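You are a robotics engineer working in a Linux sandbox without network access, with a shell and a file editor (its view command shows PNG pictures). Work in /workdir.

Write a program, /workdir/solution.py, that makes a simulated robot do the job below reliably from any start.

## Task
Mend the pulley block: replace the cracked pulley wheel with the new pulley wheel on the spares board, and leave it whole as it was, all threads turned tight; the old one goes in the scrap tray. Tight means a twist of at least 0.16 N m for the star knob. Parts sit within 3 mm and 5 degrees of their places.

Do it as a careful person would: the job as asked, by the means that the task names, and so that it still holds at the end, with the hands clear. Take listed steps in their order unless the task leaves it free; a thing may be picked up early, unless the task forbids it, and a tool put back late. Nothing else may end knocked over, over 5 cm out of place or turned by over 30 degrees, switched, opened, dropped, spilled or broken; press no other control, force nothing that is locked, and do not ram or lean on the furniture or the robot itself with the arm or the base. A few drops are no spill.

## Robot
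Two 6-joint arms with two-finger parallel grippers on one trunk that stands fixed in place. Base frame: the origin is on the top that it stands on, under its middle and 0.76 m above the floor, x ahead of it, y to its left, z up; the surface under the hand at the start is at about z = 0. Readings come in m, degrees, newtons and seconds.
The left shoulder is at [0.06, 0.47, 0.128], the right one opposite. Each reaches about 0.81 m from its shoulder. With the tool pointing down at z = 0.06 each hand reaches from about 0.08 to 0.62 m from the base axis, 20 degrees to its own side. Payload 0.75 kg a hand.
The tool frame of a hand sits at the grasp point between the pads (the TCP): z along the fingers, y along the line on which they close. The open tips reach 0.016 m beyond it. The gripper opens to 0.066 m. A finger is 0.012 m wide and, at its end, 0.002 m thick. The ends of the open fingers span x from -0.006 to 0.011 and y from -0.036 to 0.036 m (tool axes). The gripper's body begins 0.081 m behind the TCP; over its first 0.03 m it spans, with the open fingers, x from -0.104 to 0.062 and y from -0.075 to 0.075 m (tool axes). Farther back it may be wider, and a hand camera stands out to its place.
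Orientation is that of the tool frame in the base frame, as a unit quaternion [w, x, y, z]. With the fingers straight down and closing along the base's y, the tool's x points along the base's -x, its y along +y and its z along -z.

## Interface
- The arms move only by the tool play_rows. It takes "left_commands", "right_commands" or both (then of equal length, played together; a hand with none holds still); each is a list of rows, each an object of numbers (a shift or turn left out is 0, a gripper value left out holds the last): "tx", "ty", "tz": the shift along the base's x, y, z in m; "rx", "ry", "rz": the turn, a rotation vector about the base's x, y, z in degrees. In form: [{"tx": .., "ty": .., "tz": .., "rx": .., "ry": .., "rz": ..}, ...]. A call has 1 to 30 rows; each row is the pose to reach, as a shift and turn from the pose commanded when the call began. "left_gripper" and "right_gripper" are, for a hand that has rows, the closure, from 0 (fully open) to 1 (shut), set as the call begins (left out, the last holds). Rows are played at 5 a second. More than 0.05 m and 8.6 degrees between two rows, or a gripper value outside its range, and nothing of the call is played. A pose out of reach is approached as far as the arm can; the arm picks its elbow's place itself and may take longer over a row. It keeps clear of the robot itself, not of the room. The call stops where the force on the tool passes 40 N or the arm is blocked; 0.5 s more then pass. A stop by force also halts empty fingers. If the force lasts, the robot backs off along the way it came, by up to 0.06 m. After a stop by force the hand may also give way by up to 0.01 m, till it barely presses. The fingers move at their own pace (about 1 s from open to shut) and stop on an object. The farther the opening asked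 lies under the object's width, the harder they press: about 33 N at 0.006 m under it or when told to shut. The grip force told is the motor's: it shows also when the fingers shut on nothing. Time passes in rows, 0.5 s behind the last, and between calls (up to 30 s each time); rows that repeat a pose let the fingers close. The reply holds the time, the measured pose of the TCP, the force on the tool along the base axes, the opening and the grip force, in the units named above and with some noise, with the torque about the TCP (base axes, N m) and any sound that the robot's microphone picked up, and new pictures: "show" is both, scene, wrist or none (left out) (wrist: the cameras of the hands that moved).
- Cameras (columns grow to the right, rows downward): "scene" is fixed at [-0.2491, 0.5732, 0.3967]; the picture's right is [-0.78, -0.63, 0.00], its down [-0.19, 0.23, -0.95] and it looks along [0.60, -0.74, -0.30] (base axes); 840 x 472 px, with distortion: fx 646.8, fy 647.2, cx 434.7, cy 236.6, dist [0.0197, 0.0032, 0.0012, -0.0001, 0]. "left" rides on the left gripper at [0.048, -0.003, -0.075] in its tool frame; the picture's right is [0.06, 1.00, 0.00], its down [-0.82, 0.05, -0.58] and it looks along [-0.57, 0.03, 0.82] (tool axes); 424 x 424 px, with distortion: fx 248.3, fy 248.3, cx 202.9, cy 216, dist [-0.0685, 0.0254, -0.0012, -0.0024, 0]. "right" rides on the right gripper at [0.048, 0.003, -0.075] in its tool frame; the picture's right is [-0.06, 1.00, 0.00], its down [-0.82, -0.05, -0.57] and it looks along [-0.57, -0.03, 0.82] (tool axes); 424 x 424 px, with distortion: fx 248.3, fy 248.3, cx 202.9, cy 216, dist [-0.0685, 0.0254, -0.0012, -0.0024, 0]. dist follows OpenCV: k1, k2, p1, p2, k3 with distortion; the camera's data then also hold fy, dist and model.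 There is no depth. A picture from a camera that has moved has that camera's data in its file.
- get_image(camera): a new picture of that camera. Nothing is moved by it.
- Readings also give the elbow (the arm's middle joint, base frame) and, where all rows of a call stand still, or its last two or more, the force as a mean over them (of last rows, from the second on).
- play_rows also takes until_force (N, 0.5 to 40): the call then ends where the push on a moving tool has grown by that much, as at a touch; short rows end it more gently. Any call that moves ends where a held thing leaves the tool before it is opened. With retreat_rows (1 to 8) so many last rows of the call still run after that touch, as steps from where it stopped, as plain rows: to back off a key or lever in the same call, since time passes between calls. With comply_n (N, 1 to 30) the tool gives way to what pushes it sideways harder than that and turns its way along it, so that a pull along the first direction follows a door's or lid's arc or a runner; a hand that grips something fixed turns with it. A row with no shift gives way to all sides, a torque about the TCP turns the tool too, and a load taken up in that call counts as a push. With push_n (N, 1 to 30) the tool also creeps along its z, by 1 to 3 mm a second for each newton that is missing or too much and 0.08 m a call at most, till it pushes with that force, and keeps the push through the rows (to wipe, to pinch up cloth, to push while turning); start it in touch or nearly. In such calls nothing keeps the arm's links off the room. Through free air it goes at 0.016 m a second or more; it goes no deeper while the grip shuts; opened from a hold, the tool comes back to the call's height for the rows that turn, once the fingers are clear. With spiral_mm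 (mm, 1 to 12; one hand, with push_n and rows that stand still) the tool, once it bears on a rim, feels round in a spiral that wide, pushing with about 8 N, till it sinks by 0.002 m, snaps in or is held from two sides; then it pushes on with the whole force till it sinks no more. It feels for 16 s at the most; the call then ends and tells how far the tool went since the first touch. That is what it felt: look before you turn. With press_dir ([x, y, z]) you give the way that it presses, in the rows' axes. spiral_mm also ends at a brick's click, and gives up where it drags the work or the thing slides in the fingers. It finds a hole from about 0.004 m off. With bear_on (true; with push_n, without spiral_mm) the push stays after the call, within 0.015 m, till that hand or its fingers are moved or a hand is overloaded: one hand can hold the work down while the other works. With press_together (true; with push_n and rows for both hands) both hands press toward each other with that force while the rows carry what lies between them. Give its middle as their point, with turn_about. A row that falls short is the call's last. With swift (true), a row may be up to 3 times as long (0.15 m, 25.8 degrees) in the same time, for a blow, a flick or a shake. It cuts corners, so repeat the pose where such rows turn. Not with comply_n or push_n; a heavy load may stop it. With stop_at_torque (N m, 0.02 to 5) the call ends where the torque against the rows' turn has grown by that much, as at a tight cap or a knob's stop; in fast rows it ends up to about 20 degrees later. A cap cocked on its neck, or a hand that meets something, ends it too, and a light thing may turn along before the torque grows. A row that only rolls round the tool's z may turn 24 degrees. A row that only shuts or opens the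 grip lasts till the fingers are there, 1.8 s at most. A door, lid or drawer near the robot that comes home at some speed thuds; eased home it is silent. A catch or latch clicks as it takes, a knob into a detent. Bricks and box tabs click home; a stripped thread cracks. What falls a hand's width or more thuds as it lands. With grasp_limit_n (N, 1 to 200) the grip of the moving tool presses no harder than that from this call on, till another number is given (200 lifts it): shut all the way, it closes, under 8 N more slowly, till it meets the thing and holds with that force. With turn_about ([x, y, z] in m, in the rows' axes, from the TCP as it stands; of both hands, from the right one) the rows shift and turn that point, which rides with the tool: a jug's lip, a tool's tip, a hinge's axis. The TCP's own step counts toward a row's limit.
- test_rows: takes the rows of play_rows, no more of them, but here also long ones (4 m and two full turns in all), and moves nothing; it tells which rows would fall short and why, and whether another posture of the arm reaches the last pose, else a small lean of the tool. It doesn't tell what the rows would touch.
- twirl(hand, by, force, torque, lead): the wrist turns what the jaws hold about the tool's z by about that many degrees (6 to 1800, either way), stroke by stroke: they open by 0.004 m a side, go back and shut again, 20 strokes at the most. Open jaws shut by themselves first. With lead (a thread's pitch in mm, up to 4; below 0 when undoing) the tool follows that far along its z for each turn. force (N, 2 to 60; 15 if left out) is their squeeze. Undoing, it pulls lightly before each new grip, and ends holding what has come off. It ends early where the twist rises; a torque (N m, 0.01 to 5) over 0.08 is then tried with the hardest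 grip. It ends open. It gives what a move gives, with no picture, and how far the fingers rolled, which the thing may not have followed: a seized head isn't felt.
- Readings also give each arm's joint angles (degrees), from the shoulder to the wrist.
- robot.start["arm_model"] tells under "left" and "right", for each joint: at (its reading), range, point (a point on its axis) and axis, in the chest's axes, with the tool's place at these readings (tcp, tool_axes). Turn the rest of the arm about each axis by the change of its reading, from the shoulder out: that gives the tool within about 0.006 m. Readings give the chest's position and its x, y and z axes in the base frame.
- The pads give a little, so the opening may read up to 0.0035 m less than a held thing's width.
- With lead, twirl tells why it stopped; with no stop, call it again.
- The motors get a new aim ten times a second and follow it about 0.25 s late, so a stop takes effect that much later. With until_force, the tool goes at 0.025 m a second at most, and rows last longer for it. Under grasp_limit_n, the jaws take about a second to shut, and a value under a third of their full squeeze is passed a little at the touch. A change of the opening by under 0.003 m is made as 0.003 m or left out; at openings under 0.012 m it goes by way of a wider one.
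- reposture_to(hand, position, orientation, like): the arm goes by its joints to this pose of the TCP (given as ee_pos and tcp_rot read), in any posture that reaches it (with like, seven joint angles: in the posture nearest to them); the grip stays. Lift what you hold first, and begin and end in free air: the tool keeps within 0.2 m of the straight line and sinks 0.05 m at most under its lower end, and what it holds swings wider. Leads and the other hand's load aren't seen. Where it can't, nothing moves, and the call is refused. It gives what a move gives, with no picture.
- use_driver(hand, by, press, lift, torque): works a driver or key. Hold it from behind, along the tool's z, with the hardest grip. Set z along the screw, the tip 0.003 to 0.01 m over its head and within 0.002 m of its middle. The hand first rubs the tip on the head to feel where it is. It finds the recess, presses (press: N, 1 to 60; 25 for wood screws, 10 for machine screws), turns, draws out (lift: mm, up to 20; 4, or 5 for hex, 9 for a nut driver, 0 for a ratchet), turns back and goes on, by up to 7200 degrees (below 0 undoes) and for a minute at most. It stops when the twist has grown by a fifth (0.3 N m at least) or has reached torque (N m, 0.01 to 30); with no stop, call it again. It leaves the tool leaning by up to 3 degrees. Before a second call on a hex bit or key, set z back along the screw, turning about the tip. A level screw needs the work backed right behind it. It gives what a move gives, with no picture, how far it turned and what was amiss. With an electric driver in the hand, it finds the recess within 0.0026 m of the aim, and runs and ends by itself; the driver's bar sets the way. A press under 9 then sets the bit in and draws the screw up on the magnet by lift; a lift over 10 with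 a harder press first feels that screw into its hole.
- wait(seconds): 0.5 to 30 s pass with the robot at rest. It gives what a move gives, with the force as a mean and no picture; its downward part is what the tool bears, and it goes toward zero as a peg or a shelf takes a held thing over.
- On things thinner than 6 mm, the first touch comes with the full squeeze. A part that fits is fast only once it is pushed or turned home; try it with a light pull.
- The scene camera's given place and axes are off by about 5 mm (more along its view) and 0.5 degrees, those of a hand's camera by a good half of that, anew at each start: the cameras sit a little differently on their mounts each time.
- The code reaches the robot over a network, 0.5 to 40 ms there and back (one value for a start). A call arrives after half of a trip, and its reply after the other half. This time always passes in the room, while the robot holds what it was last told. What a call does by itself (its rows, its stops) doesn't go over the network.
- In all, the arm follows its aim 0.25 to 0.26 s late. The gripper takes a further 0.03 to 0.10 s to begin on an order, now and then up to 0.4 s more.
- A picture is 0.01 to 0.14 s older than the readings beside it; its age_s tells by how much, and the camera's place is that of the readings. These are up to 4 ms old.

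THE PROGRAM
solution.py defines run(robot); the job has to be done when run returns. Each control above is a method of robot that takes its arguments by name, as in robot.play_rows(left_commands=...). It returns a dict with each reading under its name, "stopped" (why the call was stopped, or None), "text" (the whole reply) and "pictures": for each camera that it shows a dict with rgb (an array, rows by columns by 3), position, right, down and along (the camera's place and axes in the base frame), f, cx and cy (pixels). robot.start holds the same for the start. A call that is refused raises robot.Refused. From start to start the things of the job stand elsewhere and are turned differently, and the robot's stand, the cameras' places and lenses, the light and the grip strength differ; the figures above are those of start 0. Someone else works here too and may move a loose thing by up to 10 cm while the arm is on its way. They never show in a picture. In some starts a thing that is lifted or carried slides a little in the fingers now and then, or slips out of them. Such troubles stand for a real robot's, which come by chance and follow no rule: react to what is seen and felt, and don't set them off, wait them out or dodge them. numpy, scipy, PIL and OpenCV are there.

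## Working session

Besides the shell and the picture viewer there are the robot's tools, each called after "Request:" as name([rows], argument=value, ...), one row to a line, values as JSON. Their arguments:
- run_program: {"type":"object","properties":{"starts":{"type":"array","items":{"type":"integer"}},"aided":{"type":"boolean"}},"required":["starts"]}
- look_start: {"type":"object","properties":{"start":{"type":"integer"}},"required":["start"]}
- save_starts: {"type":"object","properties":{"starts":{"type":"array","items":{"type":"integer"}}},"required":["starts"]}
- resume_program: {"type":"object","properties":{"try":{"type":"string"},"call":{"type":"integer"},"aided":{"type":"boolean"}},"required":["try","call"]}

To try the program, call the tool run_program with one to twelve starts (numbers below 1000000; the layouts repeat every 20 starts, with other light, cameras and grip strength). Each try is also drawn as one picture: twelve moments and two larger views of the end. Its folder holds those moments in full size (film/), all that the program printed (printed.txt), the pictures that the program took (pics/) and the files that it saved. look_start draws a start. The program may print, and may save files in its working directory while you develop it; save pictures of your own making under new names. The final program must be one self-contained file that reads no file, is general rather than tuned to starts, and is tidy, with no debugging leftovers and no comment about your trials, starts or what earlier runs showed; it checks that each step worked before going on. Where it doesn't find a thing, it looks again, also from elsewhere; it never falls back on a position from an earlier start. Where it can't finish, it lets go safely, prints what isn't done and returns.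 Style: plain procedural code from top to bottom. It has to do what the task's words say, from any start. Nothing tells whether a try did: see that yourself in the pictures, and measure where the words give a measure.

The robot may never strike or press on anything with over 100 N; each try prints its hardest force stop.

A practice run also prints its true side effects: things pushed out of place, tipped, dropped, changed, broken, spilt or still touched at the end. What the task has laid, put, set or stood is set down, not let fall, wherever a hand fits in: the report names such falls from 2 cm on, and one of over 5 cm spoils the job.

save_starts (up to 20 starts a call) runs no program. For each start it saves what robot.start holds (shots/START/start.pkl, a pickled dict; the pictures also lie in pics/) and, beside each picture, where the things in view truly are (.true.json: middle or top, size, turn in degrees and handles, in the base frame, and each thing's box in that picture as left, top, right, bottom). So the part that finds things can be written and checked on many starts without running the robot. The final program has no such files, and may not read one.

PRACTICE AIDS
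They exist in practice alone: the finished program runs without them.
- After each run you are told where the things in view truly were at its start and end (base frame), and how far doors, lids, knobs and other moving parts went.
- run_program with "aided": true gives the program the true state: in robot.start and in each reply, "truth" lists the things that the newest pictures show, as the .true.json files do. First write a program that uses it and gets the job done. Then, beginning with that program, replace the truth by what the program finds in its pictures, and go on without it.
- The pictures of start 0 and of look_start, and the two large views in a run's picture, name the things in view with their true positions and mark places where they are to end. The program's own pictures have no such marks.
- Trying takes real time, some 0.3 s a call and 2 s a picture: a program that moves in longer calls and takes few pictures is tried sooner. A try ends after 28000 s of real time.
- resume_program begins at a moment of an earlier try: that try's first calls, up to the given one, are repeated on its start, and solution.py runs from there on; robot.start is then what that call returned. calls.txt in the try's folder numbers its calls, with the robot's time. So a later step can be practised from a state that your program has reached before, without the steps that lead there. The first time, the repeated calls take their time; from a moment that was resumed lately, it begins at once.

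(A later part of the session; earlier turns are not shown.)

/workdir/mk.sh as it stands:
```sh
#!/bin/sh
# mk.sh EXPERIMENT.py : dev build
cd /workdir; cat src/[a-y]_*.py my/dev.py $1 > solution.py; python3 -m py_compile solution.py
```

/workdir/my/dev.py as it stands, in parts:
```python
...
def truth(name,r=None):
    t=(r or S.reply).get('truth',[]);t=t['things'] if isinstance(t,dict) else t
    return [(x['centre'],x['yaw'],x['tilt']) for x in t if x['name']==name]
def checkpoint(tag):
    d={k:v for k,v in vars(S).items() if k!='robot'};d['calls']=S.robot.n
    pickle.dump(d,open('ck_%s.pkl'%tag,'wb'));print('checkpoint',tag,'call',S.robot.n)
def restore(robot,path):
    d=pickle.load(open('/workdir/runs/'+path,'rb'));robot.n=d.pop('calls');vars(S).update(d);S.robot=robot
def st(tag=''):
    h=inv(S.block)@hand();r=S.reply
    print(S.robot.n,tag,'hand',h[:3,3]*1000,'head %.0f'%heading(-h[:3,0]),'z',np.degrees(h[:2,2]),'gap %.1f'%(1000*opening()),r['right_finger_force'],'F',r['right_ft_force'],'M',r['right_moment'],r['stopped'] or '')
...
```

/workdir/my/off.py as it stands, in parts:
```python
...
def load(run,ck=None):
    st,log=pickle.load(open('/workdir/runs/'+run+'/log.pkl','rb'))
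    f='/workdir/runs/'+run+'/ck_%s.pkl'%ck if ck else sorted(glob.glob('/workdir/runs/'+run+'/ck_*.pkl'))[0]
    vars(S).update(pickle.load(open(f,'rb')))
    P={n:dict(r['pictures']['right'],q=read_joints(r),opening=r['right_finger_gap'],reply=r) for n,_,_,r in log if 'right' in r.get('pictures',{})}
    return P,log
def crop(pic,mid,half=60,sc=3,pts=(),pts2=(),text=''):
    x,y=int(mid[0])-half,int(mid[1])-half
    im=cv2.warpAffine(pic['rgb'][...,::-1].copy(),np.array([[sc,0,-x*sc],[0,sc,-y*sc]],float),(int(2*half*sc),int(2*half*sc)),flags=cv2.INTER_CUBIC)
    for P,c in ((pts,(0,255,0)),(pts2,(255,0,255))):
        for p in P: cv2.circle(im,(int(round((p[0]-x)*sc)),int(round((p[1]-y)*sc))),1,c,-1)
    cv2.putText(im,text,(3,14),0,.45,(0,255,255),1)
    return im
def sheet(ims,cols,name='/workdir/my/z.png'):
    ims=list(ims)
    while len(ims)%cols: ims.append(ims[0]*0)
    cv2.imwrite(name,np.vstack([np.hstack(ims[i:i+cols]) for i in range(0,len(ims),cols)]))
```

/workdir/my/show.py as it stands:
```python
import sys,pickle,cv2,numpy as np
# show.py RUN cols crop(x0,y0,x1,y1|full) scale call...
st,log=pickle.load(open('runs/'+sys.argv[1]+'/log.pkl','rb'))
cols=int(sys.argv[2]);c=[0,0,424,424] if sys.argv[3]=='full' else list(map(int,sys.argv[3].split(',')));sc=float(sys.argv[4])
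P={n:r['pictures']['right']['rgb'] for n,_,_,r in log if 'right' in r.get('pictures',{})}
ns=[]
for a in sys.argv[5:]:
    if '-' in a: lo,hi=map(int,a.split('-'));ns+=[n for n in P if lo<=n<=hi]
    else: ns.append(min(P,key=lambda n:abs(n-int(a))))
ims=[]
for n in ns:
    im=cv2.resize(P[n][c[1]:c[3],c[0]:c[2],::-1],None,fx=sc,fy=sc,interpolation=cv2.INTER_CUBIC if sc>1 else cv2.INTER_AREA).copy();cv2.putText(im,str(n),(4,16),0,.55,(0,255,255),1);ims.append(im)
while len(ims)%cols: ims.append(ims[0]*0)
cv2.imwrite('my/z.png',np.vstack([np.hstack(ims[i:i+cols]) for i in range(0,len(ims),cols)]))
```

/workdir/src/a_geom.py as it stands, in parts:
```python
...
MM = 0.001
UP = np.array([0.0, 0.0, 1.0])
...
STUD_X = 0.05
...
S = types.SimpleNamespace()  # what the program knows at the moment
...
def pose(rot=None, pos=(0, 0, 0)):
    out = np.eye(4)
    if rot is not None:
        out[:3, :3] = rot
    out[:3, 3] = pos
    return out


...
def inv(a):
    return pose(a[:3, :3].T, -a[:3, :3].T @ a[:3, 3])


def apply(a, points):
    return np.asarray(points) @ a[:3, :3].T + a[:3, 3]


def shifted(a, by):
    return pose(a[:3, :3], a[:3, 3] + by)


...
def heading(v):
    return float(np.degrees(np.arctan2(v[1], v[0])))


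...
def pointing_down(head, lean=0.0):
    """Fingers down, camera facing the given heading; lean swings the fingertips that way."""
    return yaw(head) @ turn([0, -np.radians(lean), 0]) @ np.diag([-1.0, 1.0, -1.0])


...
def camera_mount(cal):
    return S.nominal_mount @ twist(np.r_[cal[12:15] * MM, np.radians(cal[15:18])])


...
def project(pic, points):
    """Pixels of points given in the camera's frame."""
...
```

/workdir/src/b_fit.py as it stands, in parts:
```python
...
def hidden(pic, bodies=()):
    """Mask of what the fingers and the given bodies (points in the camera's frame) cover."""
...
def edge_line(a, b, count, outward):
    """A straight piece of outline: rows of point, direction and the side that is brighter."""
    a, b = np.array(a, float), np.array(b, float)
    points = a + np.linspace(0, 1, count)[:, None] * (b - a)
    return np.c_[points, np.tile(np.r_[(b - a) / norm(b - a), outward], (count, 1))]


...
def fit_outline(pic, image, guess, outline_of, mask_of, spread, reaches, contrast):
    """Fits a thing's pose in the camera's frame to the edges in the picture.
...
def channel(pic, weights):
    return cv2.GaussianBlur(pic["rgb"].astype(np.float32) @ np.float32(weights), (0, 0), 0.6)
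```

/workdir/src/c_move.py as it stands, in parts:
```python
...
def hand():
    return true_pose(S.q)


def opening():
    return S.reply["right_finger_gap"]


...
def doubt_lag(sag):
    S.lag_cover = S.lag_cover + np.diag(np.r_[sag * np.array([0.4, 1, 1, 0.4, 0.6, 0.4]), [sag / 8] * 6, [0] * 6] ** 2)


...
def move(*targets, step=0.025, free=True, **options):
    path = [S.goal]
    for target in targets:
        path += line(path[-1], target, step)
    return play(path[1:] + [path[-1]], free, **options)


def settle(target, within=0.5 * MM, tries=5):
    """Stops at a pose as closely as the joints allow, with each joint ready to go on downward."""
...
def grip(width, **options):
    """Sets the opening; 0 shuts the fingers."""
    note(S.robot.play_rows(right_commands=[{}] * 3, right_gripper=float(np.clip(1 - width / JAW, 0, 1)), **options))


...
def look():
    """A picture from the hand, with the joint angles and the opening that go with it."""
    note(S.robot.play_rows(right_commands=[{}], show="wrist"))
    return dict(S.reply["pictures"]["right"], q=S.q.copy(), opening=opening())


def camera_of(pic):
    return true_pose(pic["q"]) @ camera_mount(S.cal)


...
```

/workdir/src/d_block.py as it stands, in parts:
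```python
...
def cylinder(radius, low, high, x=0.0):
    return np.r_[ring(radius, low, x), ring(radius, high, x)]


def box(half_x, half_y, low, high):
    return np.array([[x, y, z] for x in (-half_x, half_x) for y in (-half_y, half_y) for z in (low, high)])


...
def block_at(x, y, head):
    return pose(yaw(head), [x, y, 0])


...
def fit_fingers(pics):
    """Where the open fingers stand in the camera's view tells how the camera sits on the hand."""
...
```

View /workdir/my/z.png

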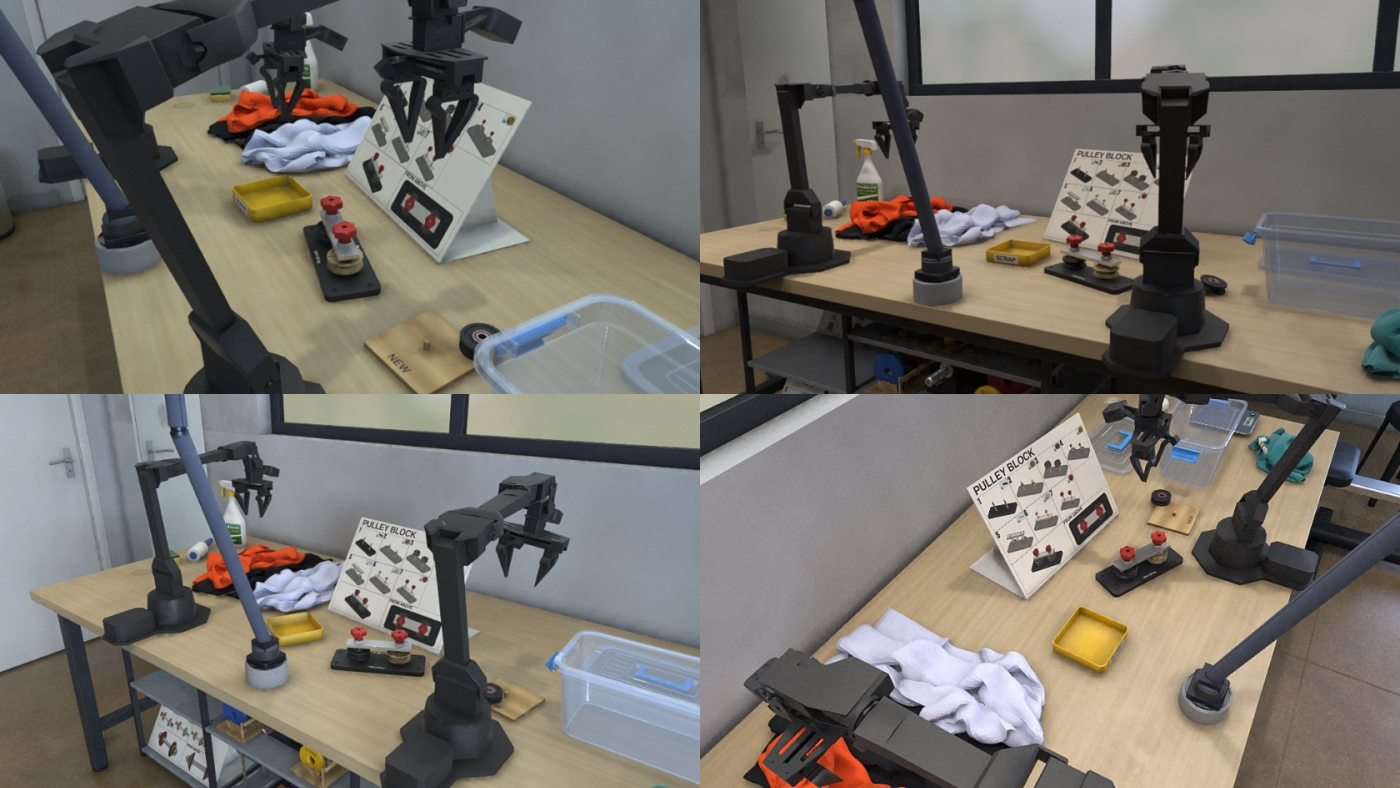

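```bash
cd /workdir && cat > my/e4.py <<'E'
T=lambda x,y,z,h=0:S.block@pose(pointing_down(h),[x,y,z])
def track(pic,spread):
    def mask_of(seen):
        bodies = [cylinder(0.029, 0.02, 0.042, x) for x in (STUD_X, -STUD_X)]+[cylinder(0.021, 0.06, 0.093, x) for x in (STUD_X, -STUD_X)] + [box(0.081, 0.018, 0.05, 0.058)]
        return hidden(pic, [apply(seen, body) for body in bodies])
    f=fit_outline(pic,channel(pic,[1,0,0]),inv(camera_of(pic))@S.block,base_outline,mask_of,[spread,spread,.5,.2,.2,spread/2],(12,8,5,3,2) if spread>3 else (4,3,2),4)
    print('   track',f.good,round(f.share,2),f.six[:3]*1000,np.degrees(f.six[3:]))
    if f.share>.7:
        w=camera_of(pic)@f.seen;p=apply(w,[0,0,.05]);S.block=block_at(p[0],p[1],heading(w[:3,0]))
def sight():
    move(T(-.05,0,.16));track(look(),8)
def tr(name): print('   truth',name,truth(name))
def put(A,pad=.003,stud=False):
    A=A@pose(pointing_down(0),[-pad,0,.018])
    hi=A.copy();hi[2,3]=.125
    move(hi);look()
    if stud:
        hi[2,3]=.076+.018+.004;settle(hi);st('over');look()
        hi[2,3]=.076+.018-.005;move(hi,step=.0015,free=False);st('probe')
        if hand()[2,3]-hi[2,3]>.003: print('BLOCKED');look();raise Exception()
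        move(shifted(A,-.002*UP),step=.002,free=False)
    else:
        move(shifted(A,.008*UP));move(shifted(A,-.002*UP),step=.002,free=False)
    st('put');look()
    grip(min(.066,opening()+.009));hi[2,3]=.125;move(shifted(A,.012*UP),step=.004,free=False);move(hi);grip(.066);look()
def take(A,w,pad=.003,margin=.014):
    A=A@pose(pointing_down(0),[-pad,0,.018])
    hi=A.copy();hi[2,3]=.125
    grip(min(.066,w+margin));move(hi);look();move(shifted(A,.025*UP));look();settle(A);st('at');look();grip(0);st('grip');look()
    hi[2,3]=.105 if A[2,3]>.03 else .03;move(hi,step=.002,free=False);st('lift');look();doubt_lag(.3);hi[2,3]=.125;move(hi)
B=lambda x,y,z:S.block@pose(None,[x,y,z])
def experiment(robot):
    restore(robot,'008_start2/ck_knobs.pkl')
    sight();grip(.029)
    for x,y,z in ((0,-.11,0),(-.1,0,.014)):
        move(T(x,y,.125));settle(T(x,y,z+.021));st('pre')
        for d in (.018,.016,.014,.012,.009): move(T(x,y,z+d),step=.001,free=False);st('touch %.0f'%(1000*(z+d)))
        move(T(x,y,.125))
    P=dict(w1=B(-.05,-.11,0),w2=B(.04,-.11,0),pl=B(0,-.19,0),sp=B(-.005,-.11,0),wh=B(-.1,.11,0))
    sight();take(B(-.05,0,.058),.023,margin=.008);put(P['w1'])
    sight();take(B(.05,0,.058),.023,margin=.008);put(P['w2'])
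    sight();take(B(0,0,.05),.034);put(P['pl'])
    sight();take(B(-.05,0,.041),.019);put(P['sp'])
    sight();take(B(-.05,0,.021),.056);put(P['wh'])
    for h in (0,-90,-170):
        move(T(0,-.1 if h>-100 else 0,.16,h));look()
    checkpoint('bare')
    sight();take(P['wh'],.056);put(B(-.05,0,.021),stud=True)
    sight();take(P['sp'],.019);put(B(-.05,0,.041),stud=True)
    sight();take(P['pl'],.034);put(B(0,0,.05),stud=True)
    sight();take(P['w1'],.023);put(B(-.05,0,.058),stud=True)
    sight();take(P['w2'],.023);put(B(.05,0,.058),stud=True)
    sight();checkpoint('washers')
E
./mk.sh my/e4.py
```

```text
(no output)
```

Request:
resume_program(try="008_start2", call=186, aided=true)

```text
start 2: the program ran to its end; ended at 912 s after 329 calls; force stops 0; side effects: none; picture: runs/009_start2/film.png
truly, at the start (base frame, m): pulley bracket middle [0.19, -0.08, 0.038], turned -93.0 degrees; pulley wheel middle [0.193, -0.03, 0.031], turned -93.0 degrees; nylon washer middle [0.193, -0.03, 0.062], turned -93.0 degrees; brass spacer middle [0.188, -0.13, 0.046], turned -93.0 degrees; pulley wheel middle [0.299, -0.332, 0.018], turned 107.0 degrees; nylon washer middle [0.188, -0.13, 0.062], turned -93.0 degrees; cover plate middle [0.19, -0.08, 0.054], turned -93.0 degrees; star knob middle [0.193, -0.03, 0.079], turned -93.0 degrees; star knob middle [0.188, -0.13, 0.079], turned -93.0 degrees; cracked pulley wheel middle [0.188, -0.13, 0.031], turned -93.0 degrees; scrap top [0.2, 0.132, 0.004], turned -101.0 degrees; pulley block leaflet middle [0.506, -0.012, 0.133], turned -110.0 degrees; scrap tray middle [0.2, 0.132, 0.016], turned -101.0 degrees; spares board middle [0.319, -0.392, 0.011], turned -75.0 degrees
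truly, at the end (base frame, m): pulley bracket middle [0.187, -0.081, 0.038], turned -92.0 degrees; pulley wheel middle [0.189, -0.031, 0.031], turned -92.0 degrees; nylon washer middle [0.189, -0.031, 0.062], turned -93.0 degrees; pulley wheel middle [0.299, -0.332, 0.018], turned 107.0 degrees; nylon washer middle [0.186, -0.131, 0.062], turned -92.0 degrees; cover plate middle [0.187, -0.081, 0.054], turned -92.0 degrees; star knob middle [0.306, 0.012, 0.013], turned -18.0 degrees; star knob middle [0.296, -0.186, 0.013], turned 24.0 degrees; cracked pulley wheel middle [0.185, -0.131, 0.031], turned -92.0 degrees; scrap top [0.2, 0.132, 0.004], turned -101.0 degrees; scrap tray middle [0.2, 0.132, 0.016], turned -101.0 degrees; spares board middle [0.319, -0.392, 0.011], turned -75.0 degrees; tee shirt middle [0.486, 0.36, 0.022], its own corners (two of the hem, then the upper outer ends) [[0.741, 0.246, 0.003], [0.741, 0.408, 0.009], [0.396, 0.455, 0.035], [0.385, 0.253, 0.046]], the middle of its top edge [0.265, 0.364, 0.008], 34% lying open; pulley block leaflet middle [0.525, -0.016, 0.133], turned -103.0 degrees; shorts middle [0.489, 0.559, 0.01], its own corners (two of the hem, then the upper outer ends) [[0.227, 0.656, 0.002], [0.277, 0.425, 0.002], [0.742, 0.488, 0.014], [0.687, 0.686, 0.002]], the middle of its top edge [0.722, 0.569, 0.006], 49% lying open; sports vest middle [0.47, 0.657, 0.037], its own corners (two of the hem, then the upper outer ends) [[0.264, 0.697, 0.002], [0.693, 0.634, 0.009], [0.564, 0.665, 0.041], [0.338, 0.698, 0.04]], the middle of its top edge [0.446, 0.671, 0.072], 30% lying open
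2, 1.6, 5.2] M [-0.19, 0.18, 0.0] 
412 put hand [-51.98  -0.07  59.83] head -0 z [0.13 0.01] gap 18.3 32.2 F [2.5, 3.8, 18.5] M [-0.32, 0.1, -0.02] 
   track 143 0.97 [0.12 0.11 0.13] [ 0.   -0.05 -0.06]
430 at hand [  -2.7  -190.08   19.5 ] head -0 z [ 0.05 -0.07] gap 47.5 0.0 F [6.5, 7.3, 14.2] M [-0.28, -0.12, -0.06] 
432 grip hand [  -2.61 -189.76   19.51] head 0 z [ 0.06 -0.23] gap 33.3 33.0 F [0.4, -1.0, 10.0] M [0.17, -0.03, -0.03] 
434 lift hand [  -4.48 -187.81   22.92] head 0 z [-0.7   0.62] gap 33.1 32.7 F [-1.4, -3.3, -6.7] M [0.17, -0.24, 0.01] 
441 over hand [-3.32 -0.14 98.26] head -0 z [ 0.32 -0.05] gap 33.1 32.5 F [2.3, 2.7, 3.9] M [-0.27, 0.13, 0.02] 
443 probe hand [-2.46  0.39 90.39] head -0 z [-0.08 -0.14] gap 33.1 33.6 F [0.9, 2.4, 4.0] M [-0.24, 0.18, -0.01] 
444 put hand [-2.29  0.7  68.99] head -0 z [-0.01 -0.23] gap 33.1 33.3 F [1.3, 3.7, 13.4] M [-0.4, 0.16, -0.01] 
   track 147 0.98 [-0.37 -0.12  0.09] [-0.   -0.03  0.16]
461 at hand [ -53.2  -110.4    19.23] head 0 z [0.22 0.16] gap 36.7 0.1 F [3.4, 2.2, 14.6] M [-0.32, 0.0, -0.06] 
463 grip hand [ -53.47 -111.72   19.25] head 0 z [ 0.4  -0.16] gap 22.2 32.8 F [4.6, 0.6, 10.4] M [-0.26, 0.08, 0.03] 
465 lift hand [ -53.24 -109.8    28.55] head 0 z [-0.17  0.07] gap 22.2 33.2 F [1.1, -0.2, -6.6] M [0.26, -0.16, -0.02] 
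473 over hand [-53.05  -0.69  97.65] head 0 z [ 0.08 -0.22] gap 22.2 32.7 F [1.9, 0.4, 2.7] M [-0.05, -0.03, -0.01] 
475 probe hand [-52.48  -0.4   89.3 ] head 0 z [ 0.   -0.31] gap 22.2 32.6 F [1.4, 2.2, 5.5] M [-0.27, 0.05, 0.03] 
476 put hand [-52.28  -0.37  77.03] head 0 z [ 0.07 -0.23] gap 22.2 33.2 F [3.0, 2.5, 18.0] M [-0.25, 0.17, 0.02] 
   track 146 0.97 [0.11 0.2  0.06] [ 0.   -0.03 -0.02]
493 at hand [  37.27 -110.62   19.27] head -0 z [0.31 0.04] gap 36.9 0.1 F [2.9, 3.7, 11.7] M [-0.26, -0.06, -0.05] 
495 grip hand [  37.19 -111.62   19.57] head 0 z [ 0.31 -0.12] gap 22.2 32.8 F [3.3, 3.4, 9.0] M [-0.15, 0.16, 0.04] 
497 lift hand [  37.21 -109.85   26.65] head 0 z [-0.25  0.1 ] gap 22.2 33.2 F [0.1, 1.6, -6.2] M [0.21, -0.13, 0.02] 
504 over hand [46.67 -0.14 96.89] head 0 z [-0.16 -0.  ] gap 22.2 32.8 F [0.2, 0.2, 3.4] M [0.13, 0.05, -0.02] 
506 probe hand [47.93 -0.03 89.36] head 0 z [-0.25  0.07] gap 22.2 33.3 F [1.7, 3.6, 4.8] M [-0.22, 0.12, 0.01] 
507 put hand [47.9   0.04 81.67] head -0 z [ 0.24 -0.23] gap 22.2 32.8 F [2.5, 3.2, 20.4] M [-0.37, 0.18, -0.02] 
   track 145 0.97 [ 0.33 -0.52  0.23] [-0.   -0.05 -0.06]
checkpoint washers call 515
```

```bash
cd /workdir && head -62 runs/009_start2/printed.txt | cut -c1-150; python3 - <<'E'
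import pickle
st,log=pickle.load(open('/workdir/runs/009_start2/log.pkl','rb'))
last={}
for n,name,k,r in log:
    t=r.get('truth',[]);t=t['things'] if isinstance(t,dict) else t
    for x in t:
        if 'leaflet' in x['name'] and last.get('l')!=x['centre']: print(n,x['centre'],x['yaw'],r['right_ee_pos']);last['l']=x['centre']
E
```

```text
   track 136 0.95 [-2.46  2.93  0.23] [ 0.   -0.04  0.86]
194 pre hand [  -0.61 -109.75   21.47] head -0 z [0.04 0.04] gap 29.4 0.1 F [2.4, 2.8, 4.3] M [-0.2, 0.23, -0.02] 
195 touch 18 hand [  -0.02 -108.93   19.26] head -0 z [0.04 0.04] gap 29.4 0.1 F [0.4, -1.6, 7.4] M [-0.14, 0.03, -0.04] 
196 touch 16 hand [  -0.01 -109.02   19.26] head -0 z [-0.04 -0.04] gap 29.1 0.0 F [-0.8, -0.8, 13.8] M [-0.26, 0.05, -0.09] 
197 touch 14 hand [  -0.01 -109.13   19.27] head -0 z [ 0.12 -0.04] gap 28.8 0.0 F [-0.8, -0.5, 17.6] M [-0.34, 0.0, -0.06] 
198 touch 12 hand [  -0.01 -109.23   19.17] head -0 z [ 0.12 -0.04] gap 28.6 0.1 F [-1.4, -1.6, 20.4] M [-0.43, -0.02, -0.06] 
199 touch 9 hand [  -0.11 -109.23   19.19] head -0 z [ 0.29 -0.19] gap 28.6 0.1 F [0.5, -0.4, 23.9] M [-0.57, 0.35, -0.02] 
205 pre hand [-99.72   0.05  35.53] head 0 z [ 0.02 -0.19] gap 29.4 0.0 F [1.3, 1.8, 4.4] M [-0.21, 0.18, -0.04] 
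206 touch 32 hand [-100.12    0.73   32.2 ] head 0 z [ 0.02 -0.19] gap 29.4 0.1 F [1.2, 3.0, 5.2] M [-0.2, 0.17, 0.01] 
207 touch 30 hand [-99.8    0.53  30.69] head 0 z [ 0.02 -0.19] gap 29.4 0.0 F [0.5, 2.0, 12.6] M [-0.21, 0.27, -0.01] 
208 touch 28 hand [-99.8    0.53  30.69] head 0 z [ 0.02 -0.19] gap 29.4 0.1 F [-0.1, -0.8, 18.8] M [-0.28, 0.31, -0.02] 
209 touch 26 hand [-99.81   0.52  30.7 ] head 0 z [ 0.18 -0.19] gap 29.4 0.1 F [-0.1, -1.3, 25.8] M [-0.36, 0.45, -0.08] 
210 touch 23 hand [-99.91   0.42  30.71] head 0 z [ 0.27 -0.26] gap 29.7 0.6 F [-1.7, -4.8, 30.8] M [-0.46, 0.44, 0.0] 
   track 108 0.95 [0.6  0.06 0.22] [ 0.   -0.06  0.  ]
224 at hand [-53.23   0.34  76.91] head 0 z [-0.1  -0.07] gap 29.5 0.7 F [0.9, 0.4, 11.4] M [0.0, 0.09, 0.01] 
226 grip hand [-53.12   0.13  76.83] head 0 z [ 0.15 -0.15] gap 22.2 33.3 F [1.4, 2.9, 13.1] M [-0.26, 0.1, -0.05] 
228 lift hand [-53.38   1.1  103.74] head 0 z [-0.33  0.01] gap 22.2 32.6 F [-0.3, 0.0, -7.7] M [0.24, -0.05, 0.0] 
234 put hand [ -53.4  -111.35   19.12] head 0 z [-0.01 -0.09] gap 22.2 32.4 F [0.1, 0.7, 15.5] M [-0.27, 0.09, -0.03] 
   track 143 0.96 [-0.34  0.14  0.23] [-0.   -0.05  0.09]
253 at hand [46.6  -0.19 77.14] head -0 z [0.14 0.32] gap 31.0 0.7 F [3.1, 6.4, 16.2] M [-0.38, 0.16, -0.05] 
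255 grip hand [46.61 -0.67 77.15] head -0 z [ 0.24 -0.08] gap 22.2 33.2 F [3.6, 7.3, 14.5] M [-0.19, 0.15, 0.0] 
257 lift hand [ 45.35   0.82 101.06] head -0 z [-0.57  0.06] gap 22.2 33.2 F [0.3, -0.7, -7.4] M [0.28, -0.01, 0.0] 
263 put hand [  37.63 -112.     19.26] head -0 z [ 0.16 -0.29] gap 22.2 33.1 F [3.9, 4.8, 15.9] M [-0.25, 0.36, 0.02] 
   track 144 0.97 [ 0.41 -0.05  0.08] [ 0.   -0.05 -0.07]
280 at hand [-2.87 -0.37 67.9 ] head -0 z [0.22 0.01] gap 48.0 0.1 F [1.8, 2.8, 4.9] M [-0.22, 0.14, -0.01] 
282 grip hand [-3.27 -0.09 66.98] head -0 z [0.06 0.16] gap 33.1 33.4 F [-0.4, -4.4, 3.1] M [0.33, -0.1, -0.01] 
284 lift hand [ -3.11   0.64 104.01] head -0 z [-0.4   0.01] gap 33.1 33.4 F [0.0, -0.7, -8.1] M [0.3, -0.05, -0.01] 
290 put hand [  -2.95 -190.16   19.49] head 0 z [-0.04  0.16] gap 33.1 32.9 F [2.4, 3.4, 15.8] M [-0.28, 0.03, -0.07] 
   track 142 0.95 [-0.38 -0.    0.19] [-0.   -0.03 -0.04]
307 at hand [-52.77   0.1   59.71] head 0 z [0.04 0.23] gap 33.1 0.2 F [3.3, 6.4, 15.3] M [-0.31, 0.08, -0.04] 
309 grip hand [-52.76  -0.24  59.81] head 0 z [-0.01 -0.32] gap 18.3 32.8 F [3.3, 3.1, 11.7] M [-0.1, 0.12, -0.04] 
311 lift hand [-53.87   0.88 105.37] head 0 z [-0.07 -0.22] gap 18.3 32.9 F [0.7, -1.4, -8.7] M [0.2, -0.16, -0.01] 
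317 put hand [  -8.63 -111.75   19.33] head 0 z [0.03 0.01] gap 18.3 32.4 F [2.0, 1.8, 16.1] M [-0.3, 0.03, -0.03] 
   track 142 0.95 [-0.08 -0.06  0.1 ] [0.   0.   0.05]
332 at hand [-53.05   0.07  39.2 ] head 0 z [0.27 0.15] gap 66.0 0.0 F [1.9, 1.5, 5.2] M [-0.2, 0.09, 0.03] 
334 grip hand [-53.65   0.34  38.18] head 0 z [0.18 0.23] gap 55.4 32.3 F [-1.4, -3.2, 5.0] M [0.28, -0.06, -0.01] 
337 lift hand [-52.17   0.31 104.41] head -0 z [ 0.32 -0.12] gap 55.4 32.7 F [0.4, 0.0, -8.5] M [0.24, -0.11, -0.02] 
343 put hand [-103.34  110.93   18.45] head -0 z [ 0.11 -0.03] gap 55.4 32.8 F [-1.1, 1.5, 18.6] M [-0.44, -0.5, -0.07] 
checkpoint bare call 355
   track 146 0.97 [0.5  0.23 0.23] [ 0.   -0.05 -0.1 ]
366 at hand [-103.15  109.29   18.36] head -0 z [0.19 0.05] gap 64.2 0.1 F [-0.2, 2.2, 12.5] M [-0.32, -0.35, -0.18] 
368 grip hand [-103.14  108.8    18.36] head 0 z [ 0.11 -0.04] gap 55.4 32.6 F [1.2, 2.3, 11.1] M [-0.26, 0.08, -0.04] 
370 lift hand [-102.15  109.61   30.54] head -0 z [-0.2  -0.03] gap 55.4 32.6 F [-0.5, -0.2, -9.3] M [0.25, -0.13, 0.02] 
379 over hand [-53.68   0.24  99.04] head -0 z [-0.08 -0.22] gap 55.4 32.8 F [1.5, 1.5, 4.1] M [-0.21, 0.18, 0.0] 
381 probe hand [-53.5    0.4   89.18] head -0 z [-0.08 -0.22] gap 55.4 33.0 F [1.1, 1.9, 4.8] M [-0.23, 0.12, -0.02] 
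382 put hand [-53.32   0.31  39.88] head -0 z [-0.04 -0.17] gap 55.4 32.6 F [3.2, 2.9, 17.0] M [-0.3, 0.14, -0.05] 
   track 144 0.95 [ 0.07 -0.16  0.13] [-0.   -0.05  0.02]
399 at hand [  -8.22 -110.32   19.13] head -0 z [0.03 0.02] gap 32.9 0.1 F [3.3, 5.2, 16.0] M [-0.4, -0.01, -0.1] 
401 grip hand [  -8.2  -110.82   19.15] head -0 z [ 0.2  -0.14] gap 18.3 33.1 F [2.8, 2.9, 11.8] M [-0.28, 0.15, 0.0] 
403 lift hand [  -9.19 -108.49   24.79] head -0 z [-0.62  0.32] gap 18.3 33.2 F [-0.9, -1.7, -6.9] M [0.26, -0.12, 0.02] 
409 over hand [-52.81   0.4   98.46] head -0 z [0.22 0.27] gap 18.3 32.9 F [1.7, 1.4, 4.1] M [-0.21, 0.16, 0.02] 
411 probe hand [-52.33   0.58  89.1 ] head -0 z [0.14 0.18] gap 18.3 32.7 F [1.2, 1.6, 5.2] M [-0.19, 0.18, 0.0] 
412 put hand [-51.98  -0.07  59.83] head -0 z [0.13 0.01] gap 18.3 32.2 F [2.5, 3.8, 18.5] M [-0.32, 0.1, -0.02] 
   track 143 0.97 [0.12 0.11 0.13] [ 0.   -0.05 -0.06]
430 at hand [  -2.7  -190.08   19.5 ] head -0 z [ 0.05 -0.07] gap 47.5 0.0 F [6.5, 7.3, 14.2] M [-0.28, -0.12, -0.06] 
432 grip hand [  -2.61 -189.76   19.51] head 0 z [ 0.06 -0.23] gap 33.3 33.0 F [0.4, -1.0, 10.0] M [0.17, -0.03, -0.03] 
434 lift hand [  -4.48 -187.81   22.92] head 0 z [-0.7   0.62] gap 33.1 32.7 F [-1.4, -3.3, -6.7] M [0.17, -0.24, 0.01] 
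441 over hand [-3.32 -0.14 98.26] head -0 z [ 0.32 -0.05] gap 33.1 32.5 F [2.3, 2.7, 3.9] M [-0.27, 0.13, 0.02] 
443 probe hand [-2.46  0.39 90.39] head -0 z [-0.08 -0.14] gap 33.1 33.6 F [0.9, 2.4, 4.0] M [-0.24, 0.18, -0.01] 
444 put hand [-2.29  0.7  68.99] head -0 z [-0.01 -0.23] gap 33.1 33.3 F [1.3, 3.7, 13.4] M [-0.4, 0.16, -0.01] 
   track 147 0.98 [-0.37 -0.12  0.09] [-0.   -0.03  0.16]
461 at hand [ -53.2  -110.4    19.23] head 0 z [0.22 0.16] gap 36.7 0.1 F [3.4, 2.2, 14.6] M [-0.32, 0.0, -0.06] 
187 [0.506, -0.012, 0.133] -110.0 [0.1953, -0.1318, 0.1693]
289 [0.523, -0.016, 0.133] -103.0 [0.3789, -0.0954, 0.0221]
290 [0.525, -0.016, 0.133] -103.0 [0.3791, -0.0953, 0.0153]
```

```bash
cd /workdir
python3 my/show.py 009_start2 5 60,40,360,300 1.15 223 227 233 240 241 281 285 289 297 305 310 316 324 331 335 342 351 355 365 380
```

```text
(no output)
```

View /workdir/my/z.png

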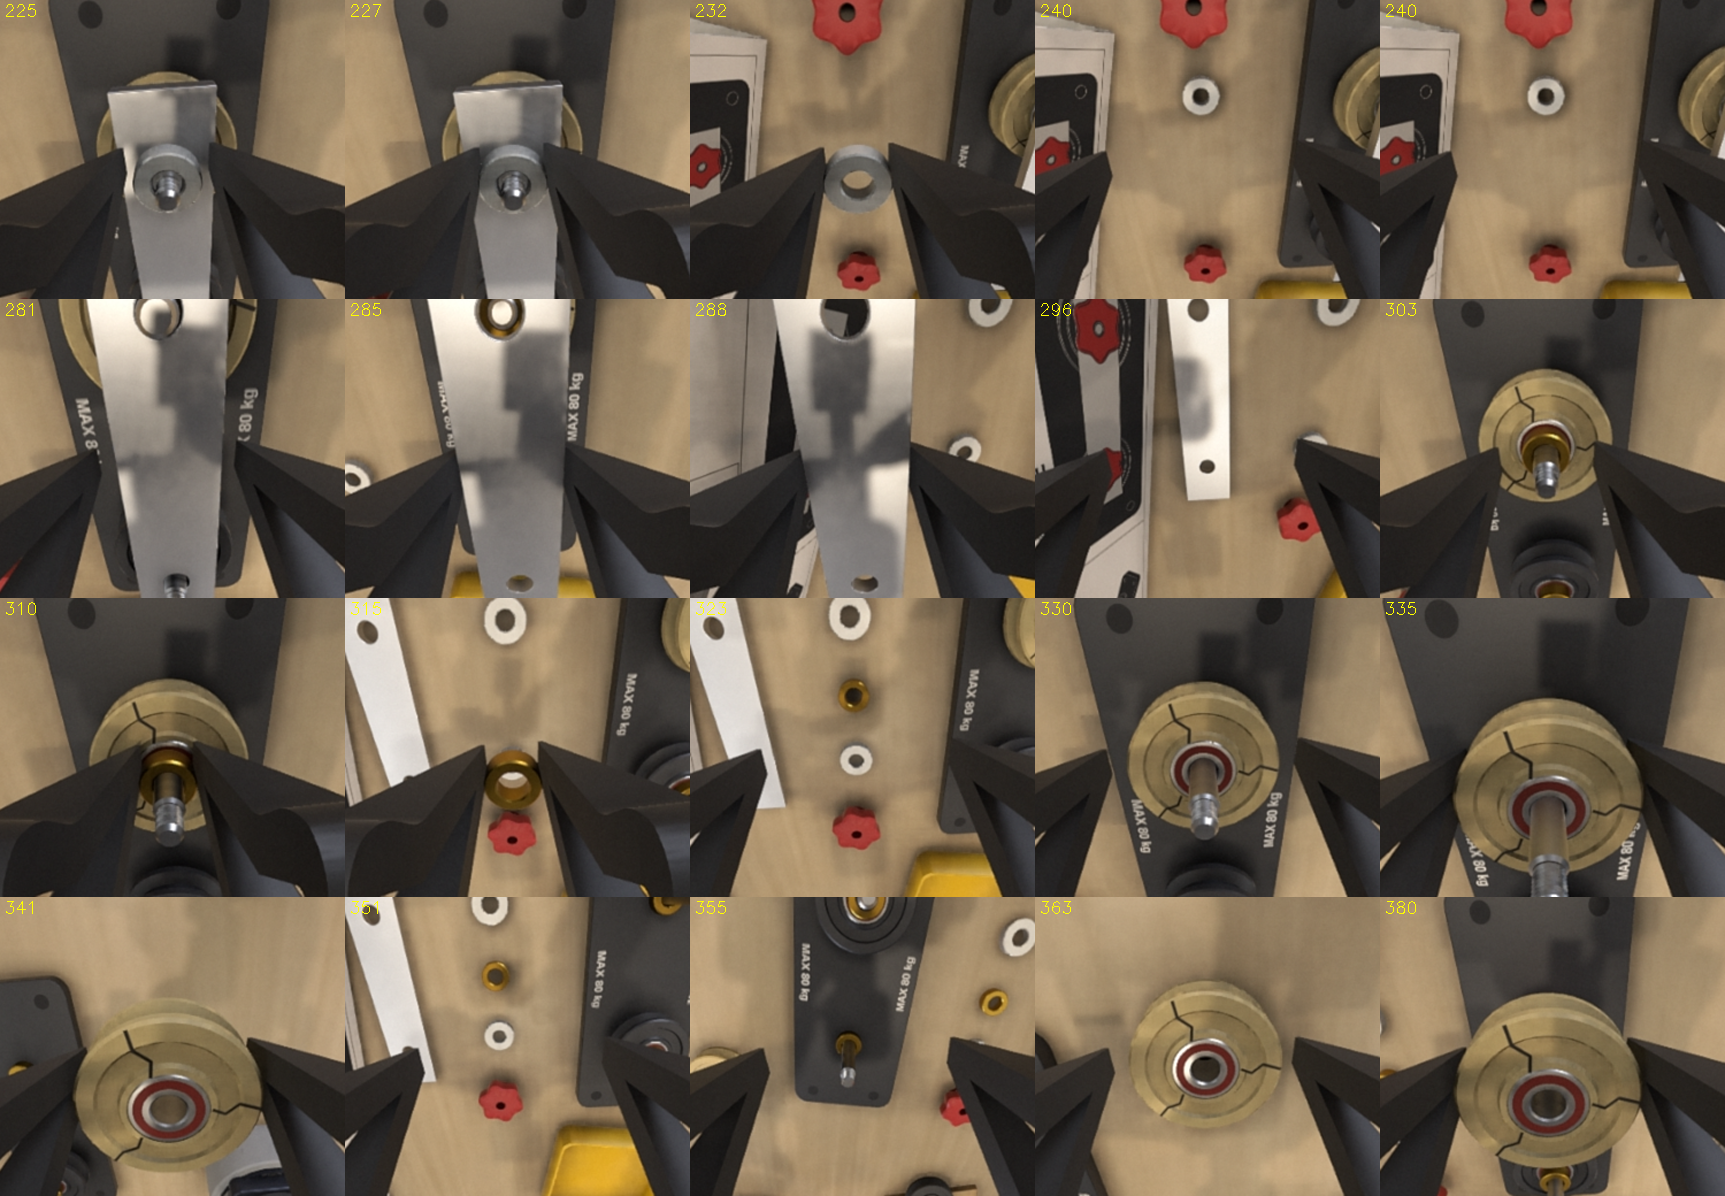

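```bash
cd /workdir && cat > my/a14.py <<'E'
exec(open('/workdir/my/off.py').read())
P,log=load('009_start2','washers')
print(list(P))
ims=[]
for n,m in ((232,(205,200)),(315,(205,200)),(335,(207,240)),(341,(207,225)),(410,(205,200)),(474,(205,200)),(508,(205,200)),(330,(207,215))):
    n=min(P,key=lambda k:abs(k-n));ims.append(crop(P[n],m,50,4,text=str(n)))
sheet(ims,4)
E
python3 my/a14.py
```

```text
[188, 213, 216, 218, 225, 227, 229, 232, 235, 240, 242, 245, 247, 254, 256, 258, 261, 264, 269, 271, 274, 276, 281, 283, 285, 288, 291, 296, 298, 301, 303, 308, 310, 312, 315, 318, 323, 325, 328, 330, 333, 335, 338, 341, 344, 349, 351, 353, 355, 358, 361, 363, 367, 369, 371, 374, 380, 383, 388, 390, 393, 395, 400, 402, 404, 407, 410, 413, 418, 420, 423, 425, 431, 433, 435, 438, 442, 445, 450, 452, 455, 457, 462, 464, 466, 469, 474, 477, 482, 484, 487, 489, 494, 496, 498, 501, 505, 508, 513, 515]
```

View /workdir/my/z.png

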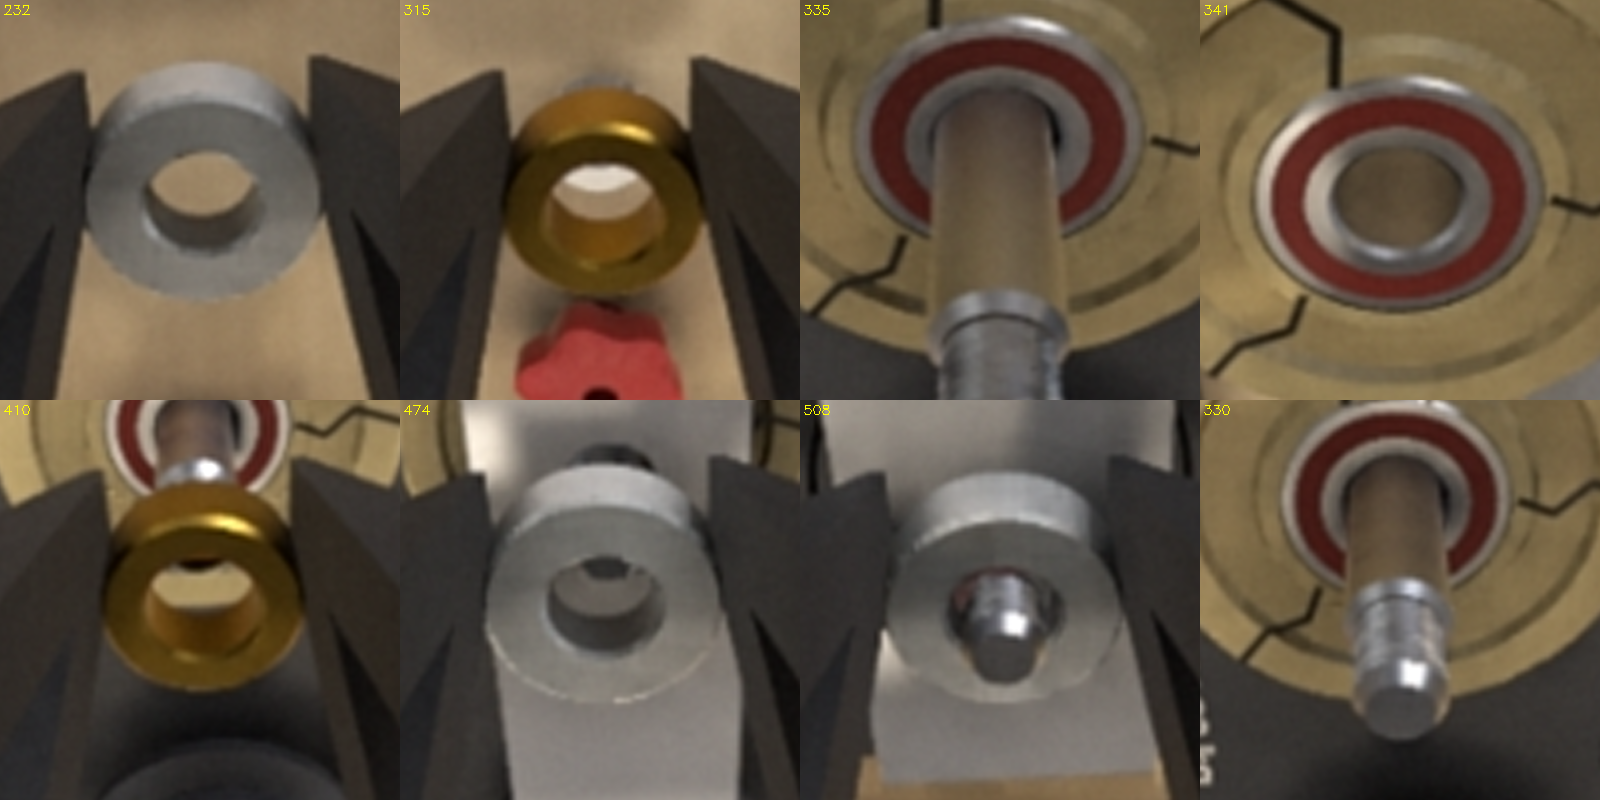

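```bash
cd /workdir
cat > my/a15.py <<'E'
exec(open('/workdir/my/off.py').read())
P,log=load('009_start2','washers')
for ns in ([188,213,242,271,298,325,358],[216,218],[301,303,393,395],[274,276,423,425]):
    pics=[P[n] for n in ns];f=fit_fingers(pics);print(pics[0]['opening'],f.good,f.share,f.six[:3]*1000)
E
python3 my/a15.py
```

```text
0.0534 48 0.6 [  4.48   0.56 -16.31]
0.0294 31 0.3875 [-4.94 -1.91 10.48]
0.033 27 0.3375 [-0.28  0.15 -0.95]
0.048 32 0.4 [ 0.42  0.23 -2.36]
```

```bash
cd /workdir && cat > my/a15.py <<'E'
exec(open('/workdir/my/off.py').read())
P,log=load('009_start2','washers')
ims=[]
for n in (240,393,423,455):
    pic=P[n];print(n,pic['opening'])
    for s in (1,-1):
        pts=[]
        h=pic['opening']/2
        for a,b in (([9,0,16],[-1,0,16]),([-1,0,16],[-7,0,-21]),([9,0,16],[11.5,0,-21]),([9,2,16],[11,20,-21])):
            pts.append(edge_line((np.array(a)*MM+[0,h,0])*[1,s,1],(np.array(b)*MM+[0,h,0])*[1,s,1],8,[0,0,0])[:,:3])
        px=project(pic,apply(inv(camera_mount(S.cal)),np.concatenate(pts)))
        p2=dict(pic,rgb=(255*(pic['rgb']/255.)**.5).astype('u1'))
        ims.append(crop(p2,px[0]+[0,20],40,5,px,text=str(n)))
sheet(ims,4)
E
python3 my/a15.py
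```

```text
240 0.066
393 0.0333
423 0.048
455 0.037
```

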